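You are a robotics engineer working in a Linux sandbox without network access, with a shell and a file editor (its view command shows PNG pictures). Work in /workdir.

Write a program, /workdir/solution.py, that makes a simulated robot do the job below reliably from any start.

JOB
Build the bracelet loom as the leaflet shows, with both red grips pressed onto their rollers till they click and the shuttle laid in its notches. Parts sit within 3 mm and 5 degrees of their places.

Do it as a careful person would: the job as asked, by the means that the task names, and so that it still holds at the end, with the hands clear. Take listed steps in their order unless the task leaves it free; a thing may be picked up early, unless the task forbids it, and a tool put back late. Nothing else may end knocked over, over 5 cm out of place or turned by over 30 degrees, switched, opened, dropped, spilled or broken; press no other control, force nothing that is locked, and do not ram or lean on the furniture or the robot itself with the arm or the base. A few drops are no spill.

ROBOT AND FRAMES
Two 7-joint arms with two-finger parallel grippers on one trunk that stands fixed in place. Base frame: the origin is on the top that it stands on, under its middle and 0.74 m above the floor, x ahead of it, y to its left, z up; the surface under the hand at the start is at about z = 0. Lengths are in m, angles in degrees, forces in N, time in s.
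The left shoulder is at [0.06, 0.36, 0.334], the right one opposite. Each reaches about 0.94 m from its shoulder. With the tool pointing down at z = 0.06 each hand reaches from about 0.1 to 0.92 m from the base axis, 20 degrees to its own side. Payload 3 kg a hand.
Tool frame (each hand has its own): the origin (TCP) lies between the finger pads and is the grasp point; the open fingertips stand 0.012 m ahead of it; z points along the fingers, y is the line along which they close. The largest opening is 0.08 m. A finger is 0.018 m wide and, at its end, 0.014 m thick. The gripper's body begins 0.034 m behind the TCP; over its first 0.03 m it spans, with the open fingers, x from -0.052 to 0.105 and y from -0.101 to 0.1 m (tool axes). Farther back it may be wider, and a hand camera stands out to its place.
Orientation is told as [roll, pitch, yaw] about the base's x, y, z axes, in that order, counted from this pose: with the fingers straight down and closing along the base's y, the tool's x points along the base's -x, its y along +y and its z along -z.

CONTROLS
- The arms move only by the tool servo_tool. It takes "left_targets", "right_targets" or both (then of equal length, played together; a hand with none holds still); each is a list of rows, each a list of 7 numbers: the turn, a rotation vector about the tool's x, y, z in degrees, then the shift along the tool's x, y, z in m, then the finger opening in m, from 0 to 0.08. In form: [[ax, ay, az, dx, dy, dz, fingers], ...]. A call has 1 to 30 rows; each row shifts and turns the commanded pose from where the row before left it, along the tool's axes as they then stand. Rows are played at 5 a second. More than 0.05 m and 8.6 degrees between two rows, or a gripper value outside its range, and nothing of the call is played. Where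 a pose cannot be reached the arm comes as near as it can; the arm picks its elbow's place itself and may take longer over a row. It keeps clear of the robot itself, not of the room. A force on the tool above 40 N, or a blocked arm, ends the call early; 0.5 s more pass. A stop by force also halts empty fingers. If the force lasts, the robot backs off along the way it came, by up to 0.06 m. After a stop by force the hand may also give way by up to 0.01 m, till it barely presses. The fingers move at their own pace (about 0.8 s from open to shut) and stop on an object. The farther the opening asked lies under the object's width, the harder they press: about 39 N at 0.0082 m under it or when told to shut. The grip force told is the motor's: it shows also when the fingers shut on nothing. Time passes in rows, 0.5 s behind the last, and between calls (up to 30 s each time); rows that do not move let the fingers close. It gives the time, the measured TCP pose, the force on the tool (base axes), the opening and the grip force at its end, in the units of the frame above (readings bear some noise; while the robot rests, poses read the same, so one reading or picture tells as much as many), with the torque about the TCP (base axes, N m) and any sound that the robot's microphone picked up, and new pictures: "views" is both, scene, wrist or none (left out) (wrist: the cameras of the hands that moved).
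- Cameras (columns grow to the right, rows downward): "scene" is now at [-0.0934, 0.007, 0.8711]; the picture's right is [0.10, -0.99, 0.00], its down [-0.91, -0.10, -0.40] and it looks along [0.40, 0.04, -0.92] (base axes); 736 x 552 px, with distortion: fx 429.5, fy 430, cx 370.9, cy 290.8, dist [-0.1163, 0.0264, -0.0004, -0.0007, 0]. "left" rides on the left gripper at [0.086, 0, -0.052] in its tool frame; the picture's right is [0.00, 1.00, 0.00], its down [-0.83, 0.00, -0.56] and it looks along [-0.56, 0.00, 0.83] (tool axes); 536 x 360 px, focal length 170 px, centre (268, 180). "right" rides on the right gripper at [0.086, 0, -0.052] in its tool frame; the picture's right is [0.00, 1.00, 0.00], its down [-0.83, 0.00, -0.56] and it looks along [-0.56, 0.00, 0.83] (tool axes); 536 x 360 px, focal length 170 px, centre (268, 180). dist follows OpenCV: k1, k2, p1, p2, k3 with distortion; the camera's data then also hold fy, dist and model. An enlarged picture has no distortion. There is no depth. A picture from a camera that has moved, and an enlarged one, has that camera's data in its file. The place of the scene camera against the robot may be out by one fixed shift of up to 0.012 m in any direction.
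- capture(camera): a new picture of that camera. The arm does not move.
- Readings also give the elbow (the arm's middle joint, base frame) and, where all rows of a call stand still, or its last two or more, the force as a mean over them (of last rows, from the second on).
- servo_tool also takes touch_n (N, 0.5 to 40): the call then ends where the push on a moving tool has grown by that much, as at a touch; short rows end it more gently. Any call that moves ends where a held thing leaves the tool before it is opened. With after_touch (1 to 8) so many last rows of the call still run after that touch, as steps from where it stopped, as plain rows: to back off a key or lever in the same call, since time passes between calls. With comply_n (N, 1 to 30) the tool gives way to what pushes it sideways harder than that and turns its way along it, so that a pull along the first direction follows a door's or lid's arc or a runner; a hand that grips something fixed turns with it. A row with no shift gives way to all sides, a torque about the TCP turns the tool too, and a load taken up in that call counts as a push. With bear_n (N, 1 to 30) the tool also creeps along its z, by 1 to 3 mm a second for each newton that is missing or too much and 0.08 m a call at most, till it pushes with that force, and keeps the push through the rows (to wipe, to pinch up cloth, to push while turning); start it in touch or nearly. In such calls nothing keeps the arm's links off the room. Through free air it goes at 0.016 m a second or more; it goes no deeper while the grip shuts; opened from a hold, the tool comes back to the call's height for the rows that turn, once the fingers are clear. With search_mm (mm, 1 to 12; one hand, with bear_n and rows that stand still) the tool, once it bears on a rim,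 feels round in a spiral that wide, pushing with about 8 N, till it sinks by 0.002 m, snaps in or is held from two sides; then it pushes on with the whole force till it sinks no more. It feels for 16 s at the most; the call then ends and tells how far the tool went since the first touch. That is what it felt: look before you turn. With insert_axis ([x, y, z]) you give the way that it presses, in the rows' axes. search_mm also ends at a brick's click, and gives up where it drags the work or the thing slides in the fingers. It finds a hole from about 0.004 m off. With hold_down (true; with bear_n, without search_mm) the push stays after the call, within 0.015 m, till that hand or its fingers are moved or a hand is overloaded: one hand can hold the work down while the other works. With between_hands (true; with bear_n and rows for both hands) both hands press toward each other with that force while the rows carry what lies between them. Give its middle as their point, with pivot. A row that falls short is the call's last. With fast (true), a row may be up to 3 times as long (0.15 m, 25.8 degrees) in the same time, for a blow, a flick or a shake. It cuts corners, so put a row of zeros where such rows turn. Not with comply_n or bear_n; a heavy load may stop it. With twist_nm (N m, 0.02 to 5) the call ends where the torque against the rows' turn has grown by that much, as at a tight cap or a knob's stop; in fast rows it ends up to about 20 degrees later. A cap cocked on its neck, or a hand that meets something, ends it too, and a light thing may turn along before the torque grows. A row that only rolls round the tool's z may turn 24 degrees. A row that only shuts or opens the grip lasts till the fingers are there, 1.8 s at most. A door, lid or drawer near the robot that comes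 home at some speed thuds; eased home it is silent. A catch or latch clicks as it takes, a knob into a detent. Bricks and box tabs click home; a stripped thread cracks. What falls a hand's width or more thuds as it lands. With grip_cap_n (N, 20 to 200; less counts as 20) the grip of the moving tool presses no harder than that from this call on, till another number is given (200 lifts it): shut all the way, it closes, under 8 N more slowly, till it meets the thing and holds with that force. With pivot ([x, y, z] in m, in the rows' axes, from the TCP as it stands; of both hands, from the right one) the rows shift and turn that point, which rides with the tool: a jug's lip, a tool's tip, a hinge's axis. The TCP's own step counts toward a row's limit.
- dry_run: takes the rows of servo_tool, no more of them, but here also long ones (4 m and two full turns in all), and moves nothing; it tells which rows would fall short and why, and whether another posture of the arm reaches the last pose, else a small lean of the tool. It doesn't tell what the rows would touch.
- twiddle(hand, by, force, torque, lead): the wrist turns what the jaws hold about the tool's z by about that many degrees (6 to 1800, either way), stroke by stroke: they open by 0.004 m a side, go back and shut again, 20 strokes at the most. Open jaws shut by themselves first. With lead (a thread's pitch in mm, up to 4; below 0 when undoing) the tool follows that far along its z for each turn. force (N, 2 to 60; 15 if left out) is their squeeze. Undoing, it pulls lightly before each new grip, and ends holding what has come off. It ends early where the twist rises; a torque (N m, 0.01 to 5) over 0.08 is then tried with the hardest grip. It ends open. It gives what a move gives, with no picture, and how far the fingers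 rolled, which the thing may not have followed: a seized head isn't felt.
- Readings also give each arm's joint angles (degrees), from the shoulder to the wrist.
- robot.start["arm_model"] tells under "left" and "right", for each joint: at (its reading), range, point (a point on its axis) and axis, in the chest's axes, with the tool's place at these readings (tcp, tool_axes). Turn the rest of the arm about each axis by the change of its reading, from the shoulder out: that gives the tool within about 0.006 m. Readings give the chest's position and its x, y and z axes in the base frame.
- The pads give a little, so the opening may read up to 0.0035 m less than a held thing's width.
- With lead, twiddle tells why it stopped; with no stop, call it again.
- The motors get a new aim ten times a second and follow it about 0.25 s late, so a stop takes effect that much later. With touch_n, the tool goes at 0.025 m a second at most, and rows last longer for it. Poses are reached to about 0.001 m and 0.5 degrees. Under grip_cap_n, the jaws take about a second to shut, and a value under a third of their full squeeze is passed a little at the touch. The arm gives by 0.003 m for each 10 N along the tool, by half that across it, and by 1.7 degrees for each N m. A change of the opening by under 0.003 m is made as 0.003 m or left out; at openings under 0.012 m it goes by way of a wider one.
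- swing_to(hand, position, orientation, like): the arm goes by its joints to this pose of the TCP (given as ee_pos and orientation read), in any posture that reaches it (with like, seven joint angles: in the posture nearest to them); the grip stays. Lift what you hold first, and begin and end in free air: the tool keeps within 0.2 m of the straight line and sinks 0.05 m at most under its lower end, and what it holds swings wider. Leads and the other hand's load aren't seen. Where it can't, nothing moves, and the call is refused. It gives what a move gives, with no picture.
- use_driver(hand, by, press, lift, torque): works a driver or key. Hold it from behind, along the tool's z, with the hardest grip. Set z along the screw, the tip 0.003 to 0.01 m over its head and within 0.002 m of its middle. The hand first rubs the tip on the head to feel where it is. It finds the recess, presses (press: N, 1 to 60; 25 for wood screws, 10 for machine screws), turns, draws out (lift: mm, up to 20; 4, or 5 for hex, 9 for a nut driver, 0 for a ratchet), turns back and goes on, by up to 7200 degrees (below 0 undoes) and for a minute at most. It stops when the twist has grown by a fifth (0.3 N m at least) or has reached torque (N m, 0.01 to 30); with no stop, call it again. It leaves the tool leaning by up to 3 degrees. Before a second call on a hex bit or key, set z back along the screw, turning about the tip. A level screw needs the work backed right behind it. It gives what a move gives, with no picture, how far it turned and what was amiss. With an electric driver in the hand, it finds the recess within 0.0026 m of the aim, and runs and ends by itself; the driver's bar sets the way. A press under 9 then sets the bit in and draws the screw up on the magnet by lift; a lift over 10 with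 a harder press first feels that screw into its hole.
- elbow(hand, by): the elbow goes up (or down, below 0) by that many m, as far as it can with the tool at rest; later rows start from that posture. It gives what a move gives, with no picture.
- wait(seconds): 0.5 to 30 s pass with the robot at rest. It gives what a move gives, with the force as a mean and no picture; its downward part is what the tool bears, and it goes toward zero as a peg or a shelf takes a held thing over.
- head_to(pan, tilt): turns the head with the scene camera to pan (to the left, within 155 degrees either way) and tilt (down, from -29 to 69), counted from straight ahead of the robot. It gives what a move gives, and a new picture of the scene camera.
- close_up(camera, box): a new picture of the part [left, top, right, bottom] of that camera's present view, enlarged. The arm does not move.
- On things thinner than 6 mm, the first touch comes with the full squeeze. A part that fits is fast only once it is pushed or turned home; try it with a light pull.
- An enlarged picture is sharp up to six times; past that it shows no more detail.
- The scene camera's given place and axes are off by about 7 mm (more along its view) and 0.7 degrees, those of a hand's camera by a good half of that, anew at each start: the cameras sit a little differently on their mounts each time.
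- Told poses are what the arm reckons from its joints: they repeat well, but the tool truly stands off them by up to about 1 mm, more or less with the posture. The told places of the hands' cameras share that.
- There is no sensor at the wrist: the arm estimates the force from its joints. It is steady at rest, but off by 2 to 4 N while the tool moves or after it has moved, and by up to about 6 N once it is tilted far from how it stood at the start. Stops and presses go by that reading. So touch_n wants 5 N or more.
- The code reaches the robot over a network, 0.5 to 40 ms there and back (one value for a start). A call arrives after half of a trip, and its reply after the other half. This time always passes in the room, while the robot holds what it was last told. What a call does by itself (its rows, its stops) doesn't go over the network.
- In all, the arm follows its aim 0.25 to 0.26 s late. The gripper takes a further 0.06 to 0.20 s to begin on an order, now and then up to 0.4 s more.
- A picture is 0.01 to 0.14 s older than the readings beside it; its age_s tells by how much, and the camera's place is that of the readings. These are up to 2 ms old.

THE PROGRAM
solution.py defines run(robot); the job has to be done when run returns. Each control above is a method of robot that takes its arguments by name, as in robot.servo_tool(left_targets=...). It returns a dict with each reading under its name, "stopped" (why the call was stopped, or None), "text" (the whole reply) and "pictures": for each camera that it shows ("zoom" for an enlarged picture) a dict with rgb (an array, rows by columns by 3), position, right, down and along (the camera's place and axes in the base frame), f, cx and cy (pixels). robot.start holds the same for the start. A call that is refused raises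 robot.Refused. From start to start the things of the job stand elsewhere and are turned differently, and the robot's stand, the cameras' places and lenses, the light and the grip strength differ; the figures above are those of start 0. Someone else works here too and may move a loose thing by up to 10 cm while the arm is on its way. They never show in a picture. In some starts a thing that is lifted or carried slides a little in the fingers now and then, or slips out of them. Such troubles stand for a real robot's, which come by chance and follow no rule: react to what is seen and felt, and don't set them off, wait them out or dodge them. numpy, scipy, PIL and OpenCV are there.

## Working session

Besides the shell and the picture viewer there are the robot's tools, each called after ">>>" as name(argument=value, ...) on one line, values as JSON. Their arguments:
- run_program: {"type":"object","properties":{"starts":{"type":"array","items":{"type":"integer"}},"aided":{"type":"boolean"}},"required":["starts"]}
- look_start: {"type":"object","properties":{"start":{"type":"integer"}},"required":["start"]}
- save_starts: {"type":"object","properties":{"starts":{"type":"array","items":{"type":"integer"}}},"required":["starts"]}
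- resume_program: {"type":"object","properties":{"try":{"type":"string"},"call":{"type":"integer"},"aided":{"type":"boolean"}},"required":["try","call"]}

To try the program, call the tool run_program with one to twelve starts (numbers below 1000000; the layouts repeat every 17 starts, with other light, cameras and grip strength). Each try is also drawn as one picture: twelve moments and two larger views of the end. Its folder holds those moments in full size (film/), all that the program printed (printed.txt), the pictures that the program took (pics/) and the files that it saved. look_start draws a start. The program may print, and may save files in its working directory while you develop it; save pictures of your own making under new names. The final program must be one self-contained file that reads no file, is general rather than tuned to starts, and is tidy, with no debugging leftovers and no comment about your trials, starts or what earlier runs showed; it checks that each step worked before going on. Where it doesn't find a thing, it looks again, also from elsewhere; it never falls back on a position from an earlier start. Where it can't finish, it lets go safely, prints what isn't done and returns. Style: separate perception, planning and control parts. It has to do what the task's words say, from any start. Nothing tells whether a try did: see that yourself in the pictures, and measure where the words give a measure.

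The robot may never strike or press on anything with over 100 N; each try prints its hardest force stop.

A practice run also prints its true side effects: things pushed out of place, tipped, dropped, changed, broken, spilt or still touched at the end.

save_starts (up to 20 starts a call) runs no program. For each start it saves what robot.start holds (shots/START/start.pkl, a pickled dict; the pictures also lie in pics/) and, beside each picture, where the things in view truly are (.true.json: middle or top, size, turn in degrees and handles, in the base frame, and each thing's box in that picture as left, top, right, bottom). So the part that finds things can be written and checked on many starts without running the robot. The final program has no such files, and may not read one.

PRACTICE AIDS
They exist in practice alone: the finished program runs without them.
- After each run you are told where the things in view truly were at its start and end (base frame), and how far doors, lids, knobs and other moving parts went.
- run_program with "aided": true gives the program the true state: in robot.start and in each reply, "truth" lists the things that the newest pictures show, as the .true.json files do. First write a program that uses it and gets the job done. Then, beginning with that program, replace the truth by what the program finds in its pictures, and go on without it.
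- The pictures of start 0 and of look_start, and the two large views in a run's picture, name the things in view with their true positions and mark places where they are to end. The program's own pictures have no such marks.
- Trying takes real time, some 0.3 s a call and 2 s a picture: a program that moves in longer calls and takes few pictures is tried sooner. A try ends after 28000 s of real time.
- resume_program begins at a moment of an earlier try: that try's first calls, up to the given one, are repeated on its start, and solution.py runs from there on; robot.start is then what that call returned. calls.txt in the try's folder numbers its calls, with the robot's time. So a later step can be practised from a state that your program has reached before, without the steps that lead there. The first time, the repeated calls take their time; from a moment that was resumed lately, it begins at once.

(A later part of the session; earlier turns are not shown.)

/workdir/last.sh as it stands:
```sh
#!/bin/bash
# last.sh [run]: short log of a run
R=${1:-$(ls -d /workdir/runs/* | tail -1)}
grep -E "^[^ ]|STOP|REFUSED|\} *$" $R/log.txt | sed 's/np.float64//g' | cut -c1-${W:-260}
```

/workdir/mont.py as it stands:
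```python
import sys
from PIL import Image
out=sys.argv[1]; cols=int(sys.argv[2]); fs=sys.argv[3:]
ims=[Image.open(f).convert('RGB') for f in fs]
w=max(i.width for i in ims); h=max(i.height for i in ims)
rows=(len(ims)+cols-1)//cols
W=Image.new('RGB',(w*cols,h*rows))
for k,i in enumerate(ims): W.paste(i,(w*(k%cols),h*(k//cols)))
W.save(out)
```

```bash
cd /workdir; for s in 0 1; do echo "######## $s"; W=200 ./last.sh runs/021_start$s | grep -v "^found" | head -90; done
```

```text
######## 0
cal [0.98  0.984 0.914 0.975 0.892 0.977 0.898] [226.08  32.94   0.    -0.01   0.02 175.62] {'scene': array([-9.41, 11.14,  1.88,  1.43,  0.12, -0.23]), 'right': array([ 5.35,  2.57,  8.19,  0.25,  0.
sites [((17.4), array([-36.47, -20.84,  -0.  ,   0.  ,   0.  ,   0.  ])), ((23.5), array([ 36.47,  20.84,  -0.  ,  -0.  ,   0.  , -20.  ]))]
CHECKPOINT 38 cpu 109
===== back side left 0.6 lean 0
confirm side 0.96 [ 2.52 -1.74  0.    0.    0.   -0.35]
confirm side 0.97 [ 0.39 -0.29  0.    0.    0.    0.07]
hold 0.89 [ 1.23 -0.85 -1.66 -0.05  0.21 -0.09]
deliver side left 0.2 lean 0 
loom [0.96 0.74 0.76 0.85] [array([ 1.48, -0.86, -1.12, -0.04, -0.1 , -0.18])] base [-0.09  0.29  0.05  0.01  0.02  0.08] play [-0.56  0.86  0.23]
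loom [0.92 0.57 0.76 0.93] [array([ 1.73, -0.92, -1.08, -0.11, -0.03, -0.09])] base [ 0.15 -0.11  0.33  0.    0.02  0.05] play [-0.6   1.11  0.47]
loom [0.87 0.58 0.82 0.94] [array([ 1.24, -0.87, -1.37, -0.12, -0.07, -0.1 ])] base [ 0.24  0.31  0.32  0.01  0.04 -0.02] play [-0.32  1.02  0.51]
  #66 t113.0 servo_tool left 9 {'touch_n': 7} [0.2215, -0.0133, 0.0579] [0.1, 0.1, 175.6] F [0.8, 0.2, -0.1] M [0.07, -0.21, -0.03] g 0.0119  STOP stopped in row 9 (left hand): touch 
felt 1.14 [ 0.12  0.12 -1.14 -0.21 -0.01  0.03]
loom [0.97 0.55 0.96 0.91] [array([ 0.16, 43.81, 22.74, -1.06, -0.2 ,  0.11])] base [ 0.14  0.26  0.48  0.01  0.03 -0.12] play [-0.13  0.99  0.49]
INSPECT back side [ 0.16 -1.19  0.74 -1.06 -0.2   0.11] 0.93
CHECKPOINT 74 cpu 114
===== front side right 0.7 lean 0
confirm side 0.94 [-1.02 -1.84  0.    0.    0.   -0.35]
confirm side 0.96 [ 0.82 -0.3   0.    0.    0.    0.01]
hold 0.76 [ 1.44  0.12 -1.61  0.04  0.07  0.15]
deliver side right 0.2 lean 0 
loom [0.97 0.62 0.84 0.92] [array([ 1.14,  0.04, -1.99, -0.09, -0.22,  0.2 ])] base [ 0.87 -0.56  1.01 -0.01  0.01  0.04] play [-0.89  0.65  0.68]
loom [0.93 0.53 0.83 0.94] [array([ 0.81,  0.12, -1.57, -0.19, -0.19,  0.07])] base [-0.27  0.31  1.32  0.03  0.03 -0.09] play [-0.55  0.63  0.63]
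loom [0.87 0.51 0.84 0.95] [array([ 0.82,  0.12, -1.63, -0.25, -0.19,  0.11])] base [0.07 0.09 0.92 0.04 0.03 0.02] play [-0.58  0.42  0.78]
  #102 t156.3 servo_tool right 9 {'touch_n': 7} [0.2293, 0.0773, 0.0577] [0.0, -0.1, -4.2] F [-1.1, -0.6, -0.8] M [0.33, -0.02, 0.01] g 0.0119  STOP stopped in row 9 (right hand): touch 
felt 0.64 [-0.18  0.15 -0.64 -0.29 -0.16 -0.12]
loom [0.95 0.43 0.98 0.9 ] [array([ -0.01, -45.08,  22.64,  -0.05,   0.11,   0.05])] base [ 0.11 -0.11  1.07  0.04 -0.02  0.04] play [-0.74  0.51  0.68]
INSPECT front side [-0.01 -0.08  0.64 -0.05  0.11  0.05] 0.93
CHECKPOINT 110 cpu 118
===== slide
loom [0.91] [] base [-0.6  -0.42  0.84 -0.08  0.02  0.16] play [0. 0. 0.]
  #119 t180.6 servo_tool right 25 {'touch_n': 14} [0.2223, -0.0114, 0.0583] [0.1, -0.1, -4.1] F [1.2, -0.6, -0.7] M [0.15, 0.02, 0.06] g 0.0119  STOP stopped in row 4 (right hand): touch 
loom [0.9] [] base [-0.41  0.2   0.9  -0.08  0.01  0.2 ] play [0. 0. 0.]
CHECKPOINT 125 cpu 120
===== left roller left 0.6 lean 0
confirm roller 0.8 [-1.96  0.33  0.    0.    0.    0.44]
confirm roller 0.79 [ 0.34 -0.02  0.    0.    0.   -0.02]
hold 0.86 [ 1.31 -0.9  -2.01  0.    0.32  0.05]
deliver roller left 0.1 lean 0 
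loom [0.94 0.79 0.83 0.88] [array([ 1.6 , -0.98, -1.8 , -0.  ,  0.07,  0.28])] base [-0.26  0.81  1.35  0.02  0.02 -0.08] play [0.59 0.94 0.08]
loom [0.92 0.75 0.84 0.88] [array([ 1.41, -0.98, -1.71, -0.01,  0.05,  0.26])] base [-0.11  0.11  1.61 -0.02  0.02  0.  ] play [0.67 1.15 0.13]
loom [0.89 0.76 0.82 0.77] [array([ 1.3 , -0.98, -1.77, -0.02,  0.18,  0.26])] base [ 0.02  0.13  1.64 -0.02  0.06  0.04] play [0.64 1.15 0.11]
  #153 t224.9 servo_tool left 20 {'touch_n': 7} [0.3326, 0.0242, 0.0596] [0.1, -0.1, -93.9] F [0.0, 0.8, 2.1] M [-0.06, -0.15, 0.11] g 0.0254  STOP stopped in row 20 (left hand): touch 
felt -0.18 [ 0.18 -0.03  0.18 -0.07  0.06  0.08]
loom [0.91 0.75 0.88 0.87] [array([-104.62,    0.66,   57.03,   -3.  ,    2.61,  -90.21])] base [ 0.15 -0.04  1.41  0.    0.03  0.01] play [0.64 0.92 0.16]
INSPECT left roller [-0.66  0.38  0.03 -3.57 -0.25 -0.24] 0.89
CHECKPOINT 161 cpu 126
===== right roller right 3.7 lean 15
confirm roller 0.75 [ 2.81 -1.04  0.    0.    0.    0.26]
confirm roller 0.79 [-0.03  0.14  0.    0.    0.    0.11]
hold 0.82 [ 0.89  0.01 -1.06  0.01  0.06 -0.14]
deliver roller right 1.3 lean 15 
loom [0.89 0.85 0.87 0.89] [array([ 0.89,  0.08, -0.84,  0.02, -0.14, -0.22])] base [ 0.26 -0.97  1.07 -0.07  0.04  0.09] play [0.15 0.7  0.83]
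loom [0.97 0.9  0.88 0.92] [array([ 1.1 ,  0.09, -0.93,  0.03, -0.06, -0.2 ])] base [-0.23  0.08  1.28 -0.11  0.07  0.02] play [0.23 0.82 0.81]
loom [0.91 0.94 0.81 0.76] [array([ 1.08,  0.09, -0.93,  0.05, -0.11, -0.2 ])] base [ 0.36 -0.01  1.19 -0.09  0.05  0.01] play [0.21 0.81 1.06]
  #191 t274.3 servo_tool right 20 {'touch_n': 7} [0.1232, 0.0555, 0.0598] [-0.1, 14.9, 85.6] F [0.5, -1.1, 1.4] M [0.07, -0.03, -0.12] g 0.0254  STOP stopped in row 20 (right hand): touch 
felt 0.35 [ 0.1  -0.34 -0.34 -0.02 -0.02  0.23]
loom [0.93 0.88 0.83 0.68] [array([105.04,   0.05,  56.24,   0.87,  -1.48, -90.03])] base [-0.14 -0.11  0.81 -0.07  0.01 -0.03] play [0.14 0.37 0.69]
INSPECT right roller [-0.05  0.04 -0.76  1.5  -0.39 -0.04] 0.77
CHECKPOINT 200 cpu 130
===== left grip left 6.0 lean 45
confirm grip 0.78 [ 0.   -3.34  0.84 -0.03 -0.    0.  ]
confirm grip 0.7 [ 0.    0.16  0.11  0.07  0.   -0.  ]
hold 0.95 [ 2.56 -0.89 -1.08  0.01 -1.31  0.04]
deliver grip left 3.9 lean 44 
loom [0.36 0.76 0.67 0.87] [array([ 0.9 , -0.79, -0.04,  0.02, -0.75,  0.07])] base [ 0.08  0.39  1.6   0.04 -0.02 -0.11] play [0.38 1.03 0.16]
loom [0.38 0.71 0.65 0.8 ] [array([ 0.73, -0.63, -0.06,  0.01,  0.5 ,  0.12])] base [-0.41 -0.54  0.92  0.02  0.05 -0.03] play [-0.04  0.53  0.07]
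loom [0.39 0.71 0.61 0.58] [array([ 0.59, -0.15,  0.61,  0.01, -2.22,  0.12])] base [-0.06  0.44  0.71  0.02  0.05 -0.  ] play [0.33 0.24 0.06]
  #229 t330.0 servo_tool left 8 {'touch_n': 7} [0.3373, 0.099, 0.059] [0.1, -43.2, -94.1] F [0.3, 1.1, 0.6] M [-0.07, -0.01, 0.23] g 0.0322  STOP stopped in row 8 (left hand): touch 
loom [0.4  0.62] [] base [ 0.21 -0.23  0.9   0.01  0.03 -0.06] play [0.1  0.39 0.61]
slipped [-0.255 -2.64   0.408]
loom [0.68 0.72 0.76 0.73] [array([-103.88,  -63.38,   56.16,    4.53,   -5.23,   89.77])] base [ 0.03  1.78  1.4   0.04  0.07 -0.03] play [1.62 0.62 0.23]
INSPECT left grip [-2.88 -1.12 -0.84 -0.45 -6.21 -0.13] 0.75
SETBACK the left grip does not sit right
CHECKPOINT 242 cpu 143
===== right grip right 1.1 lean 6
confirm grip 0.76 [-1.45  0.16  0.16  0.03 -0.    0.27]
confirm grip 0.79 [-0.51 -0.15  0.05 -0.06  0.   -0.55]
hold 0.67 [0.64 0.35 0.09 0.02 2.02 0.  ]
deliver grip right 0.5 lean 2 
loom [0.71 0.77 0.67 0.77] [array([ 0.4 ,  0.25, -0.15,  0.01, -0.47, -0.05])] base [ 0.71 -1.23  0.3  -0.05 -0.01  0.14] play [0.41 0.07 0.94]
  #265 t378.6 servo_tool right 2  [0.1298, 0.1429, 0.0692] [0.5, 3.2, 86.1] F [0.8, -0.1, 3.0] M [-0.04, 0.1, -0.05] g 0.032  STOP stopped in row 2 (right hand): the force on the tool passed its limit
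SETBACK the right hand was stopped: stopped in row 2 (right hand): the force on the tool passed its limit at 46 N (the readings are from after the stop); the commanded pose is now the measured one
  #266 wait {'stops so far': '1, the hardest at 46 N'}
  #267 wait {'stops so far': '1, the hardest at 46 N'}
  #268 t381.9 servo_tool right 4  [0.1293, 0.1416, 0.1593] [0.5, 2.9, 86.1] F [-1.0, -0.7, -4.3] M [0.11, -0.08, 0.03] g 0.032   {'stops so far': '1, the hardest at 46 N'}
hold 0.32 [ 8.4   0.08 -3.96  0.01  1.72 -0.06]
deliver grip right 0.2 lean 2 
  #270 swing_to REFUSED swing_to was refused: it found no way there; nothing moved
  #271 t384.7 servo_tool right 8  [0.2566, 0.144, 0.127] [-4.2, -0.4, 87.4] F [-36.7, 2.8, -5.7] M [-0.32, -3.99, 0.28] g 0.032   {'right hand out of reach, approached as far as the arm can': 'row 6 (
######## 1
cal [0.781 0.985 0.913 0.865 0.977 0.91  0.763] [346.12 -76.66  -0.    -0.01   0.01  86.29] {'scene': array([ 1.37,  5.58, -4.8 ,  1.1 , -0.63,  0.02]), 'right': array([-0.67, -0.81, -2.07, -0.23,  0.
sites [((10.1), array([0., 0., 0., 0., 0., 0.])), ((10.9), array([0., 0., 0., 0., 0., 0.]))]
CHECKPOINT 38 cpu 35
===== back side left 0.6 lean 0
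confirm side 0.97 [ 1.35  0.3   0.    0.    0.   -0.17]
confirm side 0.99 [0.05 0.39 0.   0.   0.   0.03]
hold 0.93 [ 0.89  0.42 -0.82  0.03  0.03 -0.06]
deliver side left 0.6 lean 0 
loom [0.96 0.82 0.91 0.87] [array([ 0.98,  0.24, -1.08,  0.2 , -0.13, -0.07])] base [-0.31 -0.15  0.26 -0.01  0.01  0.02] play [0.28 0.73 0.69]
loom [0.93 0.76 0.91 0.85] [array([ 0.87,  0.26, -0.98,  0.19, -0.17, -0.05])] base [0.16 0.62 0.44 0.01 0.   0.06] play [0.15 1.07 0.93]
loom [0.93 0.75 0.92 0.85] [array([ 0.91,  0.26, -0.97,  0.25, -0.07, -0.07])] base [-0.08 -0.14  0.42  0.   -0.02 -0.05] play [0.23 0.94 0.72]
  #66 t108.3 servo_tool left 9 {'touch_n': 7} [0.3012, -0.0731, 0.0581] [0.1, 0.1, 86.2] F [-0.8, -1.6, 1.9] M [-0.08, 0.26, 0.12] g 0.0118  STOP stopped in row 9 (left hand): touch 
felt 0.95 [-0.19 -0.02 -0.95  0.15  0.05  0.05]
loom [0.98 0.64 0.98 0.89] [array([ 0.21, 46.22, 22.74,  1.05, -0.1 ,  0.01])] base [ 0.02 -0.31  0.12 -0.01  0.02 -0.08] play [0.26 0.66 0.83]
INSPECT back side [ 0.21  1.22  0.74  1.05 -0.1   0.01] 0.93
CHECKPOINT 74 cpu 39
===== front side left 0.6 lean 0
confirm side 0.98 [ 0.91 -0.6   0.    0.    0.   -0.06]
confirm side 0.97 [-0.11 -0.02  0.    0.    0.   -0.01]
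hold 0.93 [ 0.82  0.38 -1.04  0.02  0.02 -0.06]
deliver side left 0.2 lean 0 
loom [0.82 0.57 0.97 0.92] [array([ 0.96,  0.36, -1.18,  0.12,  0.15, -0.22])] base [0.72 0.24 0.81 0.05 0.02 0.05] play [0.54 0.91 1.31]
loom [0.71 0.5  0.96 0.92] [array([ 0.88,  0.4 , -1.14,  0.1 ,  0.21, -0.21])] base [-0.04  0.02  0.88  0.04  0.02  0.01] play [0.54 0.93 1.12]
loom [0.74 0.39 0.97 0.91] [array([ 0.74,  0.4 , -0.97,  0.06,  0.25, -0.19])] base [-0.37 -0.06  0.96 -0.02  0.02 -0.  ] play [0.24 0.85 1.19]
  #101 t158.6 servo_tool left 9 {'touch_n': 7} [0.3909, -0.0797, 0.0582] [0.1, -0.1, -93.7] F [0.0, -2.4, 1.5] M [0.16, 0.02, 0.01] g 0.0118  STOP stopped in row 9 (left hand): touch 
felt 0.1 [ 0.22  0.53 -0.1  -0.02  0.07 -0.2 ]
loom [0.93 0.35 0.98 0.91] [array([  0.33, -45.67,  22.28,  -0.59,  -0.21,   0.17])] base [ 0.34 -0.15  1.16 -0.   -0.03 -0.02] play [0.43 1.09 1.31]
INSPECT front side [ 0.33 -0.67  0.28 -0.59 -0.21  0.17] 0.94
CHECKPOINT 110 cpu 48
===== left roller right 0.7 lean 0
confirm roller 0.85 [ 2.67 -1.62  0.    0.    0.    0.33]
confirm roller 0.91 [-0.35 -0.15  0.    0.    0.    0.03]
hold 0.83 [ 1.79 -0.08 -1.48  0.    0.14  0.01]
deliver roller right 0.2 lean 0 
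loom [0.77 0.97 0.89 0.86] [array([ 1.42, -0.09, -1.38, -0.  ,  0.08,  0.05])] base [ 0.1  -1.02  1.14  0.13 -0.04  0.08] play [0.9  0.71 0.17]
loom [0.7  0.94 0.87 0.88] [array([ 1.38, -0.08, -1.32, -0.  ,  0.1 ,  0.05])] base [ 0.2  -0.01  1.24  0.14 -0.04 -0.03] play [ 0.89  0.74 -0.01]
loom [0.7  0.93 0.83 0.82] [array([ 1.43, -0.07, -1.47, -0.01,  0.16,  0.06])] base [ 0.27 -0.23  1.19  0.13 -0.07 -0.02] play [ 1.07  0.59 -0.17]
  #139 t207.4 servo_tool right 20 {'touch_n': 7} [0.353, -0.1814, 0.0596] [-0.1, 0.1, 176.4] F [-0.4, 0.6, 0.6] M [-0.19, -0.24, 0.08] g 0.0255  STOP stopped in row 19 (right hand): touch 
felt 0.64 [-0.14 -0.05 -0.64  0.02  0.19 -0.05]
loom [0.74 0.92 0.87 0.53] [array([-105.84,    0.27,   57.47,  -16.27,   15.61,  -88.66])] base [-0.16  0.    1.55  0.14 -0.01  0.  ] play [ 1.09  0.95 -0.26]
INSPECT left roller [ -0.27  -0.84   0.47 -20.33  -0.42   0.31] 0.71
CHECKPOINT 148 cpu 52
===== right roller right 2.1 lean 15
confirm roller 0.86 [ 0.14 -0.69  0.    0.    0.    0.39]
confirm roller 0.84 [-0.25 -0.1   0.    0.    0.   -0.12]
hold 0.9 [ 2.16 -0.11 -1.23  0.   -0.22  0.07]
deliver roller right 0.6 lean 15 
loom [0.76 0.84 0.89 0.9 ] [array([ 2.47, -0.1 , -1.32,  0.01,  0.05,  0.11])] base [-0.85  0.08  1.62  0.04 -0.    0.04] play [0.45 0.69 0.04]
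loom [0.92 0.81 0.89 0.85] [array([ 2.6 , -0.15, -1.39,  0.01, -0.05,  0.09])] base [-0.1   0.13  1.6   0.06  0.01 -0.05] play [0.59 0.81 0.12]
loom [0.92 0.78 0.89 0.83] [array([ 2.59, -0.15, -1.32,  0.01, -0.04,  0.06])] base [ 0.25 -0.01  1.66  0.05  0.01 -0.01] play [ 0.64  0.83 -0.09]
  #174 t249.4 servo_tool right 20 {'touch_n': 7} [0.3384, 0.0292, 0.0596] [0.0, 15.0, 176.3] F [-1.1, 1.1, 2.7] M [-0.2, -0.06, 0.17] g 0.0255  STOP stopped in row 20 (right hand): touch 
felt 0.39 [ 0.38 -0.13 -0.3   0.03  0.01  0.04]
loom [0.91 0.67 0.82 0.82] [array([104.87,   0.05,  57.19,   1.33,  -1.56, -90.03])] base [-0.11 -0.15  1.89  0.06  0.02  0.04] play [ 0.51  0.9  -0.32]
INSPECT right roller [-0.05 -0.13  0.19  1.84 -0.15 -0.03] 0.83
CHECKPOINT 183 cpu 56
===== right grip right 7.9 lean 30
confirm grip 0.92 [ 0.    0.68  0.42  0.17  0.   -0.  ]
confirm grip 0.88 [ 0.    0.36 -0.28 -0.06  0.    0.  ]
hold 0.79 [ 0.92 -0.17 -0.88  0.   -0.91 -0.03]
deliver grip right 6.8 lean 46 stage
  #201 t299.8 servo_tool right 17 {'touch_n': 7} [0.3102, 0.1802, 0.0228] [-0.1, 46.1, 0.1] F [3.0, 0.6, -0.9] M [-0.12, 0.29, -0.11] g 0.0322  STOP stopped in row 11 (right hand): touch 
put [ 1.7   0.03 -2.56  0.18  0.09 -0.1 ]
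CHECKPOINT 206 cpu 69
===== left grip right 0.7 lean 0
confirm grip 0.9 [-0.68 -0.12  0.    0.    0.    0.42]
confirm grip 0.89 [-0.51  0.09  0.    0.    0.   -0.21]
hold 0.76 [ 3.   -0.09 -2.74 -0.01 -1.82  0.02]
deliver grip right 0.0 lean 2 
loom [0.66 0.87 0.66 0.66] [array([ 1.28, -0.  , -1.03, -0.01,  0.22,  0.12])] base [-0.34  2.74 -0.29 -0.    0.02  0.  ] play [-1.27 -0.49  1.15]
loom [0.25 0.83 0.53 0.  ] [array([ 6.56, -0.17, -1.76, -0.02,  3.3 ,  0.11])] base [-0.42  0.43  0.47  0.01  0.03  0.11] play [-1.54  0.39  0.3 ]
loom [0.56 0.9  0.59 0.  ] [array([ 7.08, -0.22,  1.24, -0.02, 11.66,  0.13])] base [ 0.75  0.08  0.59  0.01  0.04 -0.12] play [-1.71  0.23  0.34]
loom [0.87 0.71] [] base [ 0.33  0.03  0.26  0.03 -0.03 -0.17] play [-1.94 -0.34  1.13]
slipped [ 0.374 -2.281  0.212]
loom [0.85 0.77 0.71 0.34] [array([-104.35,  -65.14,   57.83,    4.53,   -6.13,   92.23])] base [-0.47 -0.57  0.1  -0.01  0.02  0.09] play [-1.27 -0.15  0.84]
INSPECT left grip [-4.64 -0.65  0.83 -1.01 -6.75  2.35] 0.51
SETBACK the left grip does not sit right
CHECKPOINT 246 cpu 78
===== right grip left 0.8 lean 7
confirm grip 0.68 [-2.49  0.04  0.29 -0.23  0.04 -1.98]
confirm grip 0.73 [ 0.37  0.33 -0.04  0.16 -0.03  1.38]
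hold 0.58 [ 0.4   0.36 -0.54 -0.04  3.41  0.13]
deliver grip left 0.1 lean 4 
loom [0.31 0.86 0.62 0.62] [array([-0.85,  0.28,  1.19, -0.07,  5.97,  0.15])] base [-0.02 -1.12  0.51 -0.02 -0.01  0.14] play [0.05 0.24 0.19]
  #267 t386.4 servo_tool left 5  [0.4492, 0.0207, 0.0775] [-0.1, -4.6, -3.7] F [-0.1, -1.7, 1.9] M [0.05, 0.08, 0.23] g 0.0322  STOP stopped in row 4 (left hand): the force on the tool passed its limi
SETBACK the left hand was stopped: stopped in row 4 (left hand): the force on the tool passed its limit at 40 N (the readings are from after the stop); the commanded pose is now the measured one
  #268 wait {'stops so far': '1, the hardest at 40 N'}
  #269 t388.5 servo_tool left 3  [0.4487, 0.0216, 0.16] [-0.1, -4.7, -3.7] F [0.9, -1.9, -0.5] M [0.33, 0.18, 0.08] g 0.0322   {'stops so far': '1, the hardest at 40 N'}
  #270 wait {'stops so far': '1, the hardest at 40 N'}
hold 0.37 [ 7.24  0.46 -3.92 -0.05  8.37  0.15]
deliver grip left 0.2 lean 9 
```

```bash
cd /workdir; cat sheet.sh; grep -n "view\|^loom\|^hold\|^=====\|INSPECT\|^slipped" runs/021_start1/log.txt | sed -n '/left grip/,/INSPECT left grip/p' | cut -c1-120; sed -n '/===== left grip/,/INSPECT left grip/p' runs/021_start1/log.txt | grep servo | cut -c1-200
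```

```text
#!/bin/bash
# sheet.sh cols files...
python /workdir/mont.py /tmp/a.png "$@"; python -c "
from PIL import Image; i=Image.open('/tmp/a.png'); w=min(i.width,${PX:-1600}); i.resize((w,int(w*i.height/i.width)),Image.LANCZOS).save('/tmp/a.png')"
256:===== left grip right 0.7 lean 0
259:  #210 view 73 right
262:  #212 view 74 right
270:  #219 view 75 right
271:hold 0.76 [ 3.   -0.09 -2.74 -0.01 -1.82  0.02]
276:  #224 view 76 right
277:  #225 view 77 left
278:loom [0.66 0.87 0.66 0.66] [array([ 1.28, -0.  , -1.03, -0.01,  0.22,  0.12])] base [-0.34  2.74 -0.29 -0.    0.02  
280:  #227 view 78 right
281:  #228 view 79 left
282:loom [0.25 0.83 0.53 0.  ] [array([ 6.56, -0.17, -1.76, -0.02,  3.3 ,  0.11])] base [-0.42  0.43  0.47  0.01  0.03  
284:  #230 view 80 right
285:  #231 view 81 left
286:loom [0.56 0.9  0.59 0.  ] [array([ 7.08, -0.22,  1.24, -0.02, 11.66,  0.13])] base [ 0.75  0.08  0.59  0.01  0.04 -
289:  #234 view 82 right
290:  #235 view 83 left
291:loom [0.87 0.71] [] base [ 0.33  0.03  0.26  0.03 -0.03 -0.17] play [-1.94 -0.34  1.13]
292:slipped [ 0.374 -2.281  0.212]
295:  #239 view 84 right
296:  #240 view 85 left
297:loom [0.85 0.77 0.71 0.34] [array([-104.35,  -65.14,   57.83,    4.53,   -6.13,   92.23])] base [-0.47 -0.57  0.1  -
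298:INSPECT left grip [-4.64 -0.65  0.83 -1.01 -6.75  2.35] 0.51
  #211 t320.0 servo_tool right 4  [0.3106, 0.18, 0.0519] [0.0, 0.0, 0.2] F [1.0, 1.3, 1.4] M [-0.18, 0.1, -0.05] g 0.0551   
  #213 t321.2 servo_tool right 3  [0.3115, 0.1801, 0.0496] [0.0, 0.1, 0.2] F [0.3, 1.5, 2.1] M [-0.19, 0.01, 0.11] g 0.0551   
  #214 t323.0 servo_tool right 2 {'touch_n': 7} [0.3114, 0.1798, 0.016] [0.0, 0.1, 0.2] F [-0.6, -0.2, 0.7] M [-0.14, 0.02, 0.07] g 0.0551   
  #215 t324.1 servo_tool right 3  [0.3114, 0.1797, 0.0161] [0.0, 0.1, 0.2] F [-0.5, 0.0, 0.7] M [-0.16, 0.02, 0.09] g 0.0551   
  #216 t325.4 servo_tool right 2  [0.3114, 0.1797, 0.016] [0.0, 0.1, 0.2] F [-0.6, 0.1, 0.8] M [-0.15, 0.02, 0.08] g 0.0322   
  #217 t326.3 servo_tool right 2  [0.3114, 0.1797, 0.016] [0.0, 0.1, 0.2] F [-0.6, 0.2, 0.8] M [-0.14, 0.0, 0.05] g 0.0322   
  #218 t328.0 servo_tool right 6  [0.3108, 0.1799, 0.087] [0.0, 0.1, 0.1] F [0.1, 1.5, 0.0] M [-0.16, -0.08, -0.02] g 0.0322   
  #226 t337.6 servo_tool right 5  [0.4366, -0.1881, 0.0555] [0.1, -0.1, -3.7] F [0.3, 0.7, 0.8] M [-0.14, 0.01, 0.0] g 0.0322   
  #229 t339.1 servo_tool right 3  [0.4332, -0.1873, 0.0558] [-0.1, -2.9, -3.7] F [-0.2, 0.7, 1.4] M [-0.14, 0.02, 0.02] g 0.0322   
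  #232 t340.8 servo_tool right 4  [0.4318, -0.1876, 0.0597] [0.2, -11.6, -3.7] F [0.6, 0.8, 2.6] M [-0.17, 0.2, -0.08] g 0.0322   
  #233 t342.9 servo_tool right 8 {'touch_n': 7} [0.4165, -0.1857, 0.0597] [0.1, -11.5, -3.7] F [1.4, 1.5, 1.3] M [-0.13, 0.13, 0.0] g 0.0322   
  #236 t344.7 servo_tool right 2  [0.4166, -0.1857, 0.0597] [0.1, -11.5, -3.8] F [1.4, 1.6, 2.0] M [-0.13, 0.18, 0.02] g 0.0551   
  #237 t346.2 servo_tool right 5  [0.4164, -0.1859, 0.1297] [0.1, -11.6, -3.7] F [-0.8, 0.7, 0.4] M [-0.07, -0.03, -0.01] g 0.0551   
```

```bash
cd /workdir/runs/021_start1; ../../sheet.sh 3 o075.jpg o076.jpg o077.jpg o078.jpg o079.jpg o080.jpg o081.jpg o084.jpg o085.jpg
```

```text
(no output)
```

View /tmp/a.png

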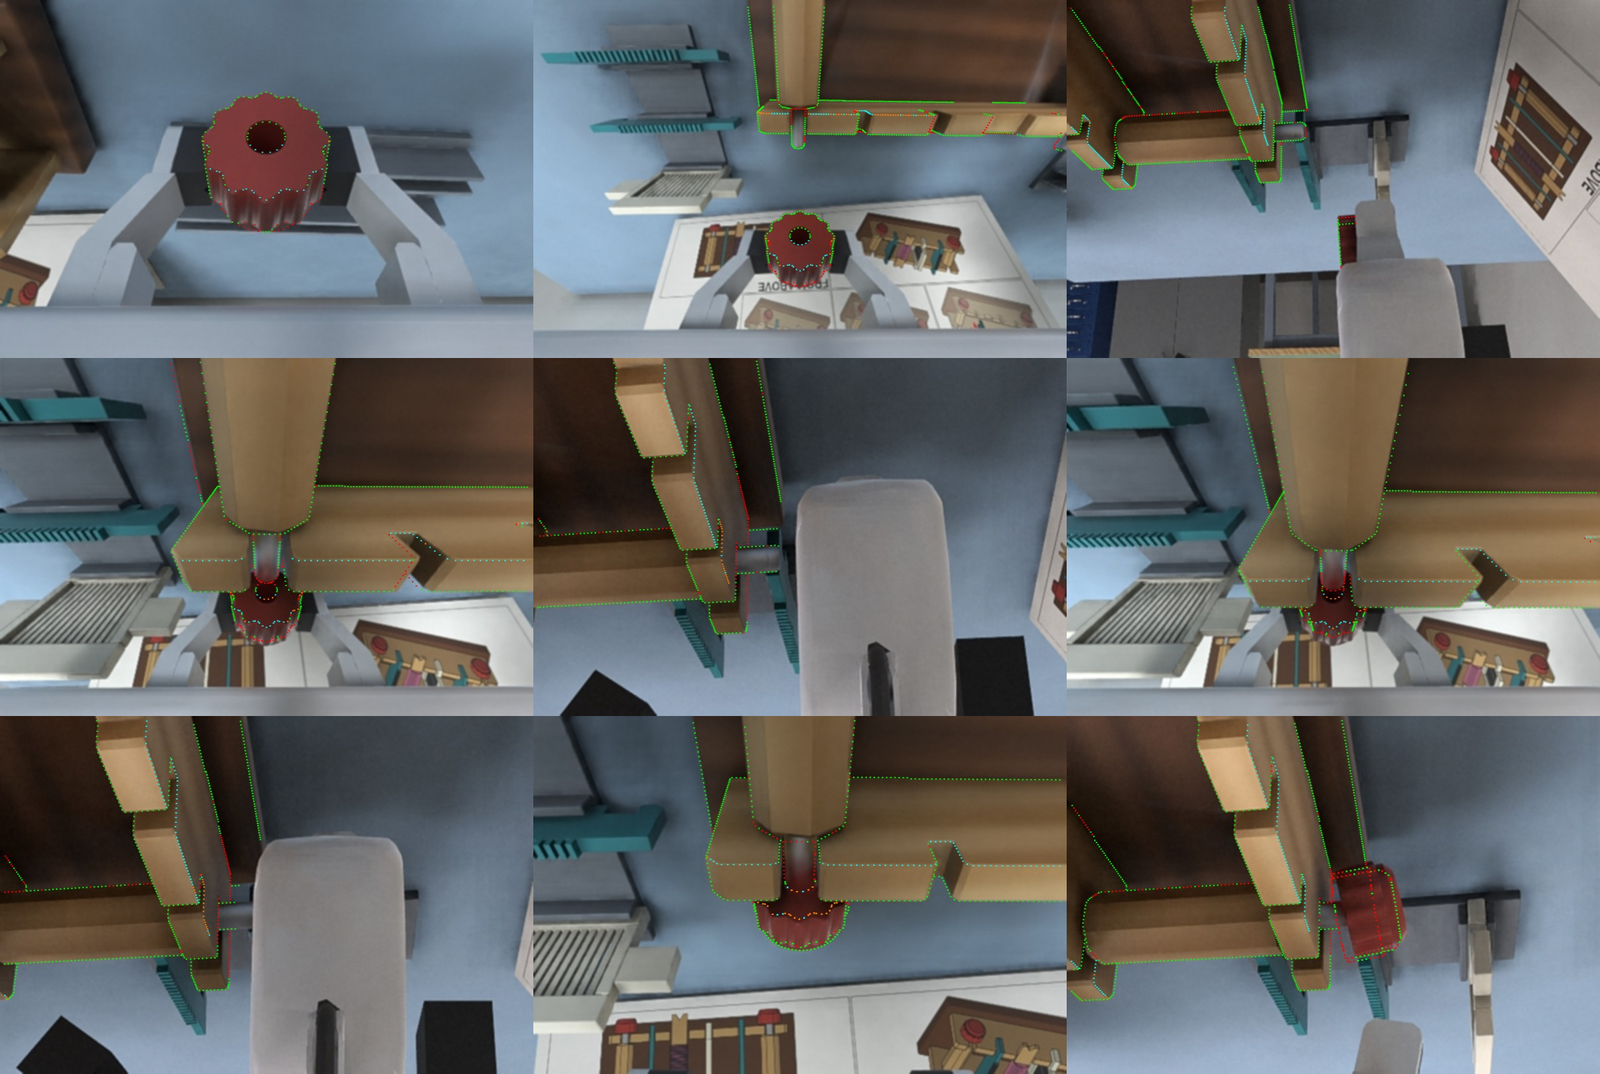

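```bash
cd /workdir; echo "#### 2"; W=170 ./last.sh runs/021_start2 | sed -n '/===== .* grip/,$p' | grep -v "^squeeze\|^found" | head -62; echo "#### 9"; W=330 ./last.sh runs/021_start9 | sed -n '/CHECKPOINT 7/,$p' | head -12
```

```text
#### 2
===== left grip left 5.8 lean 45
confirm grip 0.75 [ 0.    1.29  1.56  0.36  0.   -0.  ]
confirm grip 0.62 [ 0.   -0.06 -0.17  0.09 -0.   -0.  ]
hold 0.94 [ 4.28 -0.33 -1.6   0.   -1.31  0.02]
deliver grip left 5.0 lean 29 stage
  #198 t279.1 servo_tool left 17 {'touch_n': 7} [0.2056, -0.041, 0.0213] [-0.2, -28.6, -180.0] F [2.2, -1.4, 2.4] M [0.21, 0.04, 0.05] g 0.0322  STOP stopped in row 13 (l
put [ 0.55  0.67 -0.09  0.2   0.19  0.02]
gone grip
CHECKPOINT 203 cpu 52
===== left grip left 5.8 lean 45
confirm grip 0.88 [ 0.   0.8  0.1  0.9 -0.  -0. ]
confirm grip 0.81 [ 0.   -0.27  0.16 -0.01  0.    0.  ]
hold 0.95 [ 3.98 -0.35 -1.25  0.   -1.84  0.02]
deliver grip left 3.5 lean 43 
loom [0.38 0.62 0.86 0.53] [array([ 3.15, -0.34, -0.62,  0.01, -3.86,  0.03])] base [ 1.57 -2.61 -0.24 -0.    0.04 -0.09] play [ 0.78 -0.27 -0.04]
loom [0.29 0.5  0.79 0.39] [array([ 3.6 , -0.4 , -1.4 ,  0.01,  2.64, -0.01])] base [-0.05 -0.63 -0.49 -0.01  0.04  0.14] play [ 1.36 -0.25 -0.1 ]
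loom [0.47 0.52 0.69 0.37] [array([ 4.31, -0.41, -1.69,  0.01,  2.76, -0.02])] base [-0.16  0.56 -0.54 -0.01  0.02 -0.  ] play [ 0.84 -0.26 -0.07]
loom [0.48 0.69] [] base [-0.01 -0.08 -0.25  0.02  0.05 -0.01] play [ 0.89 -0.55  0.51]
slipped [ 0.058 -1.636 -0.644]
loom [0.47 0.45 0.76 0.72] [array([-105.3 ,  -60.95,   56.62,    3.96,    0.54,   91.37])] base [-0.1  -0.13 -0.58 -0.03  0.03 -0.04] play [ 0.94 -0.05 -0.06]
INSPECT left grip [-0.45  0.3  -0.38  2.85 -2.17  1.4 ] 0.76
CHECKPOINT 239 cpu 65
===== squeeze left grip 2.4
loom [0.4] [] base [-0.17  2.77  0.95 -0.02  0.    0.2 ] play [0. 0. 0.]
loom [0.47] [] base [ 0.22 -1.63  0.78  0.03  0.03 -0.12] play [0. 0. 0.]
  #259 t368.7 servo_tool left 3  [0.2214, 0.2213, 0.0649] [-40.8, -11.2, -88.0] F [4.1, 14.5, 2.9] M [0.47, -0.02, 0.05] g 0.0   {'heard': 'snap'}
CHECKPOINT 266 cpu 68
===== right grip right 7.5 lean 30
confirm grip 0.93 [ 0.    1.87 -1.12 -0.88  0.   -0.  ]
confirm grip 0.81 [ 0.   -0.77  0.65  0.32  0.    0.  ]
hold 0.72 [ 2.13 -0.07 -2.24 -0.   -0.46  0.  ]
deliver grip right 19.0 lean 30 stage
  #283 t412.4 servo_tool right 16 {'touch_n': 7} [0.3776, -0.2799, 0.0167] [-0.2, -29.7, -164.8] F [1.2, -0.2, 0.4] M [0.13, -0.02, 0.11] g 0.0325  STOP stopped in row 13
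put [ 0.96 -0.78  0.73  0.1  -0.16 -0.17]
CHECKPOINT 287 cpu 76
===== right grip right 7.4 lean 30
confirm grip 0.93 [ 0.    1.16  1.22 -0.2  -0.   -0.  ]
confirm grip 0.8 [-0.    0.85  0.74 -0.36 -0.   -0.  ]
hold 0.75 [ 1.86 -0.1  -2.48  0.02 -1.77 -0.05]
deliver grip right 18.9 lean 28 stage
  #302 t446.9 servo_tool right 16 {'touch_n': 7} [0.3772, -0.2809, 0.0174] [0.0, -28.3, -165.0] F [1.0, -0.4, 1.3] M [0.08, -0.06, 0.15] g 0.0325  STOP stopped in row 12 
put [ 0.16  0.04  0.59  0.02  0.03 -0.04]
CHECKPOINT 306 cpu 85
===== right grip right 7.4 lean 30
confirm grip 0.93 [ 0.    1.25  1.65 -0.11  0.   -0.  ]
confirm grip 0.8 [0.   0.12 0.59 0.11 0.   0.  ]
hold 0.75 [ 1.54 -0.05 -2.37  0.01 -1.41 -0.03]
deliver grip right 18.9 lean 28 stage
  #321 t482.0 servo_tool right 17 {'touch_n': 7} [0.3775, -0.2805, 0.0169] [0.2, -28.3, -165.0] F [-0.2, -1.1, 1.1] M [0.11, -0.27, 0.04] g 0.0325  STOP stopped in row 13
put [ 0.49 -0.21  0.36 -0.19  0.19 -0.03]
CHECKPOINT 325 cpu 93
===== right grip right 7.4 lean 30
confirm grip 0.92 [ 0.    1.02  1.35 -0.58  0.   -0.  ]
confirm grip 0.75 [ 0.   -0.07 -0.01 -0.01  0.   -0.  ]
hold 0.79 [ 0.64 -0.17 -1.74  0.01 -0.86 -0.05]
deliver grip right 6.3 lean 46 stage
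  #341 t521.9 servo_tool right 17 {'touch_n': 7} [0.2029, -0.0395, 0.0188] [0.2, 45.9, 0.0] F [1.6, 0.6, 0.9] M [0.08, -0.16, 0.16] g 0.0325  STOP stopped in row 12 (righ
put [ 0.48  0.33 -1.2  -0.19 -0.16 -0.05]
CHECKPOINT 345 cpu 102
===== right grip left 0.8 lean 0
confirm grip 0.9 [ 5.01  2.71  0.    0.    0.   -1.81]
confirm grip 0.93 [-0.86 -0.06  0.    0.    0.   -0.52]
#### 9
CHECKPOINT 78 cpu 105
===== back side right 1.5 lean 15
confirm side 0.99 [ 0.52 -1.01  0.    0.    0.   -0.1 ]
  #83 t151.1 servo_tool right 4  [0.2459, 0.3116, 0.1135] [-0.1, 15.0, -87.5] F [2.8, 2.0, 1.5] M [-0.33, 0.21, 0.09] g 0.0338   {'right hand out of reach, approached as far as the arm can': "row 1 (row 1: the arm would meet the robot's body; short by 0.007 m and 0.0 degrees)"}
SETBACK the right hand was stopped: out of reach
CHECKPOINT 89 cpu 107
===== back side right 1.5 lean 15
confirm side 0.99 [-0.35 -0.03  0.    0.    0.   -0.05]
  #94 t167.6 servo_tool right 4  [0.2452, 0.3114, 0.1143] [0.1, 15.2, -87.6] F [0.6, 2.2, 1.7] M [-0.45, 0.02, -0.16] g 0.0338   {'right hand out of reach, approached as far as the arm can': "row 1 (row 1: the arm would meet the robot's body; short by 0.008 m and 0.0 degrees)"}
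SETBACK the right hand was stopped: out of reach
CHECKPOINT 100 cpu 109
===== back side right 1.5 lean 15
```

```bash
cd /workdir; for s in 7 14; do echo "#### $s"; W=170 ./last.sh runs/021_start$s | sed -n '/===== .* grip/,$p' | grep -v "^squeeze" | head -52; done; echo "### 4";  W=170 ./last.sh runs/021_start4 | grep -v "^loom\|^  #" | sed -n '/===== clear/,$p' | head -40
```

```text
#### 7
===== left grip right 8.2 lean 45
confirm grip 0.0 [0. 0. 0. 0. 0. 0.]
SETBACK the grip is not where it was
found grip 0.88 [ 271.23 -555.19    7.     -6.56   89.83    6.56]
CHECKPOINT 193 cpu 63
===== left grip right 8.2 lean 45
confirm grip 0.7 [ 0.    1.3  -0.14 -0.57  0.    0.  ]
confirm grip 0.57 [ 0.   -0.19 -0.21 -0.29  0.    0.  ]
hold 0.84 [ 5.17  0.1  -1.77 -0.01 -5.85  0.01]
deliver grip right 5.0 lean 24 stage
  #209 t315.8 servo_tool right 16 {'touch_n': 7} [0.2828, -0.257, 0.0223] [0.2, -24.1, -135.2] F [1.0, -1.2, 0.7] M [0.24, 0.13, -0.01] g 0.0325  STOP stopped in row 12 (
put [-0.07 -0.04 -0.4  -0.12  0.05  0.2 ]
gone grip
found grip 0.84 [ 307.59 -233.29   14.     12.03  -89.41   12.03]
CHECKPOINT 214 cpu 78
===== left grip left 8.7 lean 45
confirm grip 0.96 [ 0.    1.53  0.41 -0.23 -0.   -0.  ]
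confirm grip 0.96 [0.   0.17 0.08 0.06 0.   0.  ]
hold 0.89 [ 2.37 -0.9  -1.28  0.   -1.8  -0.05]
deliver grip left 5.0 lean 28 stage
  #232 t362.0 servo_tool left 17 {'touch_n': 7} [0.1599, -0.1217, 0.0199] [-0.3, -27.8, 179.9] F [-0.3, 1.4, 2.0] M [-0.2, -0.14, 0.1] g 0.0325  STOP stopped in row 12 (l
put [-0.34  0.81 -0.51  0.35  0.2   0.04]
gone grip
found grip 0.84 [ 123.22 -118.6    14.     17.89  -88.7    17.89]
CHECKPOINT 238 cpu 94
===== left grip left 8.1 lean 45
confirm grip 0.95 [ 0.   -0.19 -0.36 -0.06 -0.   -0.  ]
confirm grip 0.9 [ 0.   -0.    0.27 -0.47  0.   -0.  ]
hold 0.96 [ 2.6  -1.04 -1.32  0.01 -2.07 -0.04]
deliver grip left 5.0 lean 28 stage
  #255 t407.9 servo_tool left 17 {'touch_n': 7} [0.1599, -0.1215, 0.0194] [0.0, -27.8, 179.9] F [-0.5, 1.8, 2.9] M [-0.32, -0.3, 0.18] g 0.0325  STOP stopped in row 12 (l
put [-0.2   0.47 -0.47  0.06  0.03  0.04]
CHECKPOINT 260 cpu 110
===== left grip left 0.9 lean 0
confirm grip 0.92 [ 3.32 -0.27  0.    0.    0.    0.37]
confirm grip 0.95 [-0.46 -0.14  0.    0.    0.   -0.23]
hold 0.75 [ 2.19 -0.96 -2.08  0.01 -1.31 -0.17]
deliver grip left 0.1 lean 1 
loom [0.82 0.77 0.77 0.89] [array([ 1.85, -1.01, -1.69,  0.  , -1.66, -0.16])] base [ 0.21  2.17  0.9  -0.06 -0.1  -0.1 ] play [ 0.37  0.17 -0.15]
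loom [0.87 0.78 0.61 0.  ] [array([ 6.46, -0.97, -1.34,  0.01,  5.13, -0.16])] base [-0.55 -0.16  1.17 -0.03 -0.04 -0.13] play [0.19 0.03 0.55]
loom [0.88 0.63 0.58 0.  ] [array([ 5.9 , -0.98, -0.97,  0.02,  8.37, -0.16])] base [-0.02  0.09  1.2  -0.03 -0.05 -0.  ] play [0.33 0.1  0.24]
  #288 t454.9 servo_tool left 8 {'touch_n': 7} [0.3885, -0.0036, 0.0591] [0.1, -8.5, 6.9] F [1.5, -1.2, -0.1] M [0.09, 0.02, 0.09] g 0.0322  STOP stopped in row 8 (left h
loom [0.88 0.46] [] base [ 0.24 -0.02  1.29  0.01 -0.03  0.11] play [ 0.14 -0.17  0.54]
slipped [ 0.224 -5.157  0.761]
loom [0.84 0.75 0.21 0.  ] [array([-102.73,  -57.96,   53.59,   -0.09,   -0.31,   89.97])] base [ 0.02  0.01  0.94 -0.03 -0.05 -0.08] play [0.23 0.03 0.67]
INSPECT left grip [ 2.54 -2.27 -3.41 -0.26 -0.14 -0.03] 0.08
SETBACK the left grip is not in its seat
found grip 0.82 [419.69   0.67  14.     6.38 -89.84   6.38]
CHECKPOINT 302 cpu 121
===== left grip left 8.1 lean 30
confirm grip 0.92 [ 0.    1.38  0.69 -0.53  0.   -0.  ]
confirm grip 0.76 [ 0.    1.41  0.96 -0.08  0.   -0.  ]
#### 14
===== right grip left 9.5 lean 30
confirm grip 0.83 [ 0.    0.89 -0.57 -0.63  0.    0.  ]
confirm grip 0.78 [ 0.    0.07 -0.76  0.12  0.   -0.  ]
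hold 0.86 [ 0.8  -0.5  -1.29  0.   -0.29  0.01]
deliver grip left 7.6 lean 45 stage
  #207 t292.6 servo_tool left 16 {'touch_n': 7} [0.3133, -0.374, 0.0193] [0.4, 45.3, 135.2] F [-1.3, -0.7, 2.6] M [0.19, 0.11, -0.19] g 0.0324  STOP stopped in row 12 (le
put [ 0.08 -0.    0.38 -0.26  0.01 -0.13]
gone grip
found grip 0.88 [ 294.02 -354.51   14.     11.9   -89.43   11.9 ]
CHECKPOINT 214 cpu 53
===== left grip right 7.0 lean 45
confirm grip 0.92 [ 0.    0.25 -0.13 -0.18  0.   -0.  ]
confirm grip 0.8 [ 0.    0.19 -0.02  0.38  0.    0.  ]
hold 0.92 [ 1.52 -0.3  -1.04 -0.02 -2.73  0.05]
deliver grip right 4.4 lean 27 stage
  #230 t333.1 servo_tool right 17 {'touch_n': 7} [0.4816, -0.3003, 0.0198] [-0.1, -27.3, -179.9] F [0.4, -1.9, 0.8] M [0.01, -0.21, 0.12] g 0.0324  STOP stopped in row 12
put [ 0.01  0.   -0.63  0.03  0.17 -0.04]
gone grip
found grip 0.89 [ 451.41 -301.03   14.      0.07  -90.      0.07]
CHECKPOINT 236 cpu 62
===== left grip right 7.0 lean 45
confirm grip 0.9 [ 0.    0.77  0.74 -0.26 -0.   -0.  ]
confirm grip 0.88 [ 0.    0.03 -0.47  0.06 -0.    0.  ]
hold 0.94 [ 2.44 -0.34 -0.86  0.01 -2.64 -0.04]
deliver grip right 4.4 lean 27 stage
  #251 t372.0 servo_tool right 16 {'touch_n': 7} [0.4808, -0.3003, 0.0199] [0.1, -27.1, 179.9] F [-0.3, -1.3, 1.4] M [0.08, -0.4, 0.19] g 0.0324  STOP stopped in row 12 (
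put [ 0.01 -0.04 -0.65 -0.05  0.16  0.05]
gone grip
found grip 0.9 [ 450.96 -300.93   14.      0.29  -90.      0.29]
CHECKPOINT 257 cpu 71
===== left grip right 7.0 lean 45
confirm grip 0.93 [0.   0.48 0.67 0.15 0.   0.  ]
confirm grip 0.9 [ 0.    0.29 -0.19 -0.4   0.   -0.  ]
hold 0.94 [ 2.33 -0.34 -0.98  0.01 -3.19 -0.05]
deliver grip right 4.4 lean 27 stage
  #272 t411.0 servo_tool right 17 {'touch_n': 7} [0.48, -0.3007, 0.0194] [0.1, -26.5, 179.7] F [-0.1, -1.0, 2.1] M [0.04, -0.35, 0.43] g 0.0324  STOP stopped in row 12 (r
put [-0.75  0.36 -0.02  0.05  0.21  0.22]
gone grip
found grip 0.9 [ 449.69 -301.42   14.      0.22  -90.      0.22]
CHECKPOINT 278 cpu 80
===== left grip right 7.0 lean 45
confirm grip 0.92 [ 0.    0.68  0.77 -0.36  0.   -0.  ]
confirm grip 0.91 [ 0.    0.15 -0.07  0.18 -0.    0.  ]
hold 0.94 [ 2.06 -0.34 -0.97 -0.01 -2.85  0.  ]
deliver grip right 4.4 lean 27 stage
  #293 t450.3 servo_tool right 17 {'touch_n': 7} [0.4811, -0.3, 0.0196] [-0.1, -27.0, 179.9] F [-0.2, -1.7, 1.6] M [0.14, -0.58, 0.0] g 0.0324  STOP stopped in row 12 (ri
put [-0.22 -0.34 -0.47  0.14  0.15  0.09]
gone grip
found grip 0.9 [ 450.36 -300.62   14.      0.16  -90.      0.16]
CHECKPOINT 299 cpu 90
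===== left grip right 7.0 lean 45
confirm grip 0.91 [ 0.    0.62  0.78 -0.08  0.   -0.  ]
### 4
===== clear grip
confirm grip 0.91 [ 0.   -0.13 -0.54 -0.33  0.    0.  ]
confirm grip 0.92 [ 0.    0.1  -0.21  0.47  0.   -0.  ]
hold 0.94 [ 0.82  0.25 -1.15 -0.01  1.49  0.02]
deliver grip right 9.2 lean 2 stage
put [ 0.08 -0.45  0.47  0.18 -0.11 -0.18]
CHECKPOINT 129 cpu 130
===== slide
CHECKPOINT 146 cpu 133
===== left roller right 2.4 lean 0
confirm roller 0.23 [-0.13  0.58  0.    0.    0.    1.61]
SETBACK the roller is not where it was
found roller 0.74 [ 387.33 -426.18   13.      0.      0.    174.74]
CHECKPOINT 161 cpu 147
===== left roller right 2.4 lean 0
confirm roller 0.35 [ 1.41  0.73  0.    0.    0.   -0.3 ]
SETBACK the roller is not where it was
found roller 0.73 [ 387.34 -426.18   13.      0.      0.    174.75]
CHECKPOINT 175 cpu 159
===== left roller right 2.4 lean 0
confirm roller 0.35 [ 1.27  0.69  0.    0.    0.   -0.3 ]
SETBACK the roller is not where it was
found roller 0.74 [ 387.32 -426.19   13.      0.      0.    174.74]
CHECKPOINT 189 cpu 173
===== left roller right 2.4 lean 0
confirm roller 0.35 [ 1.61  0.72  0.    0.    0.   -0.28]
SETBACK the roller is not where it was
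found roller 0.74 [ 387.31 -426.19   13.      0.      0.    174.74]
CHECKPOINT 203 cpu 185
===== left roller right 2.4 lean 0
confirm roller 0.35 [ 1.79  0.91  0.    0.    0.   -0.22]
SETBACK the roller is not where it was
```

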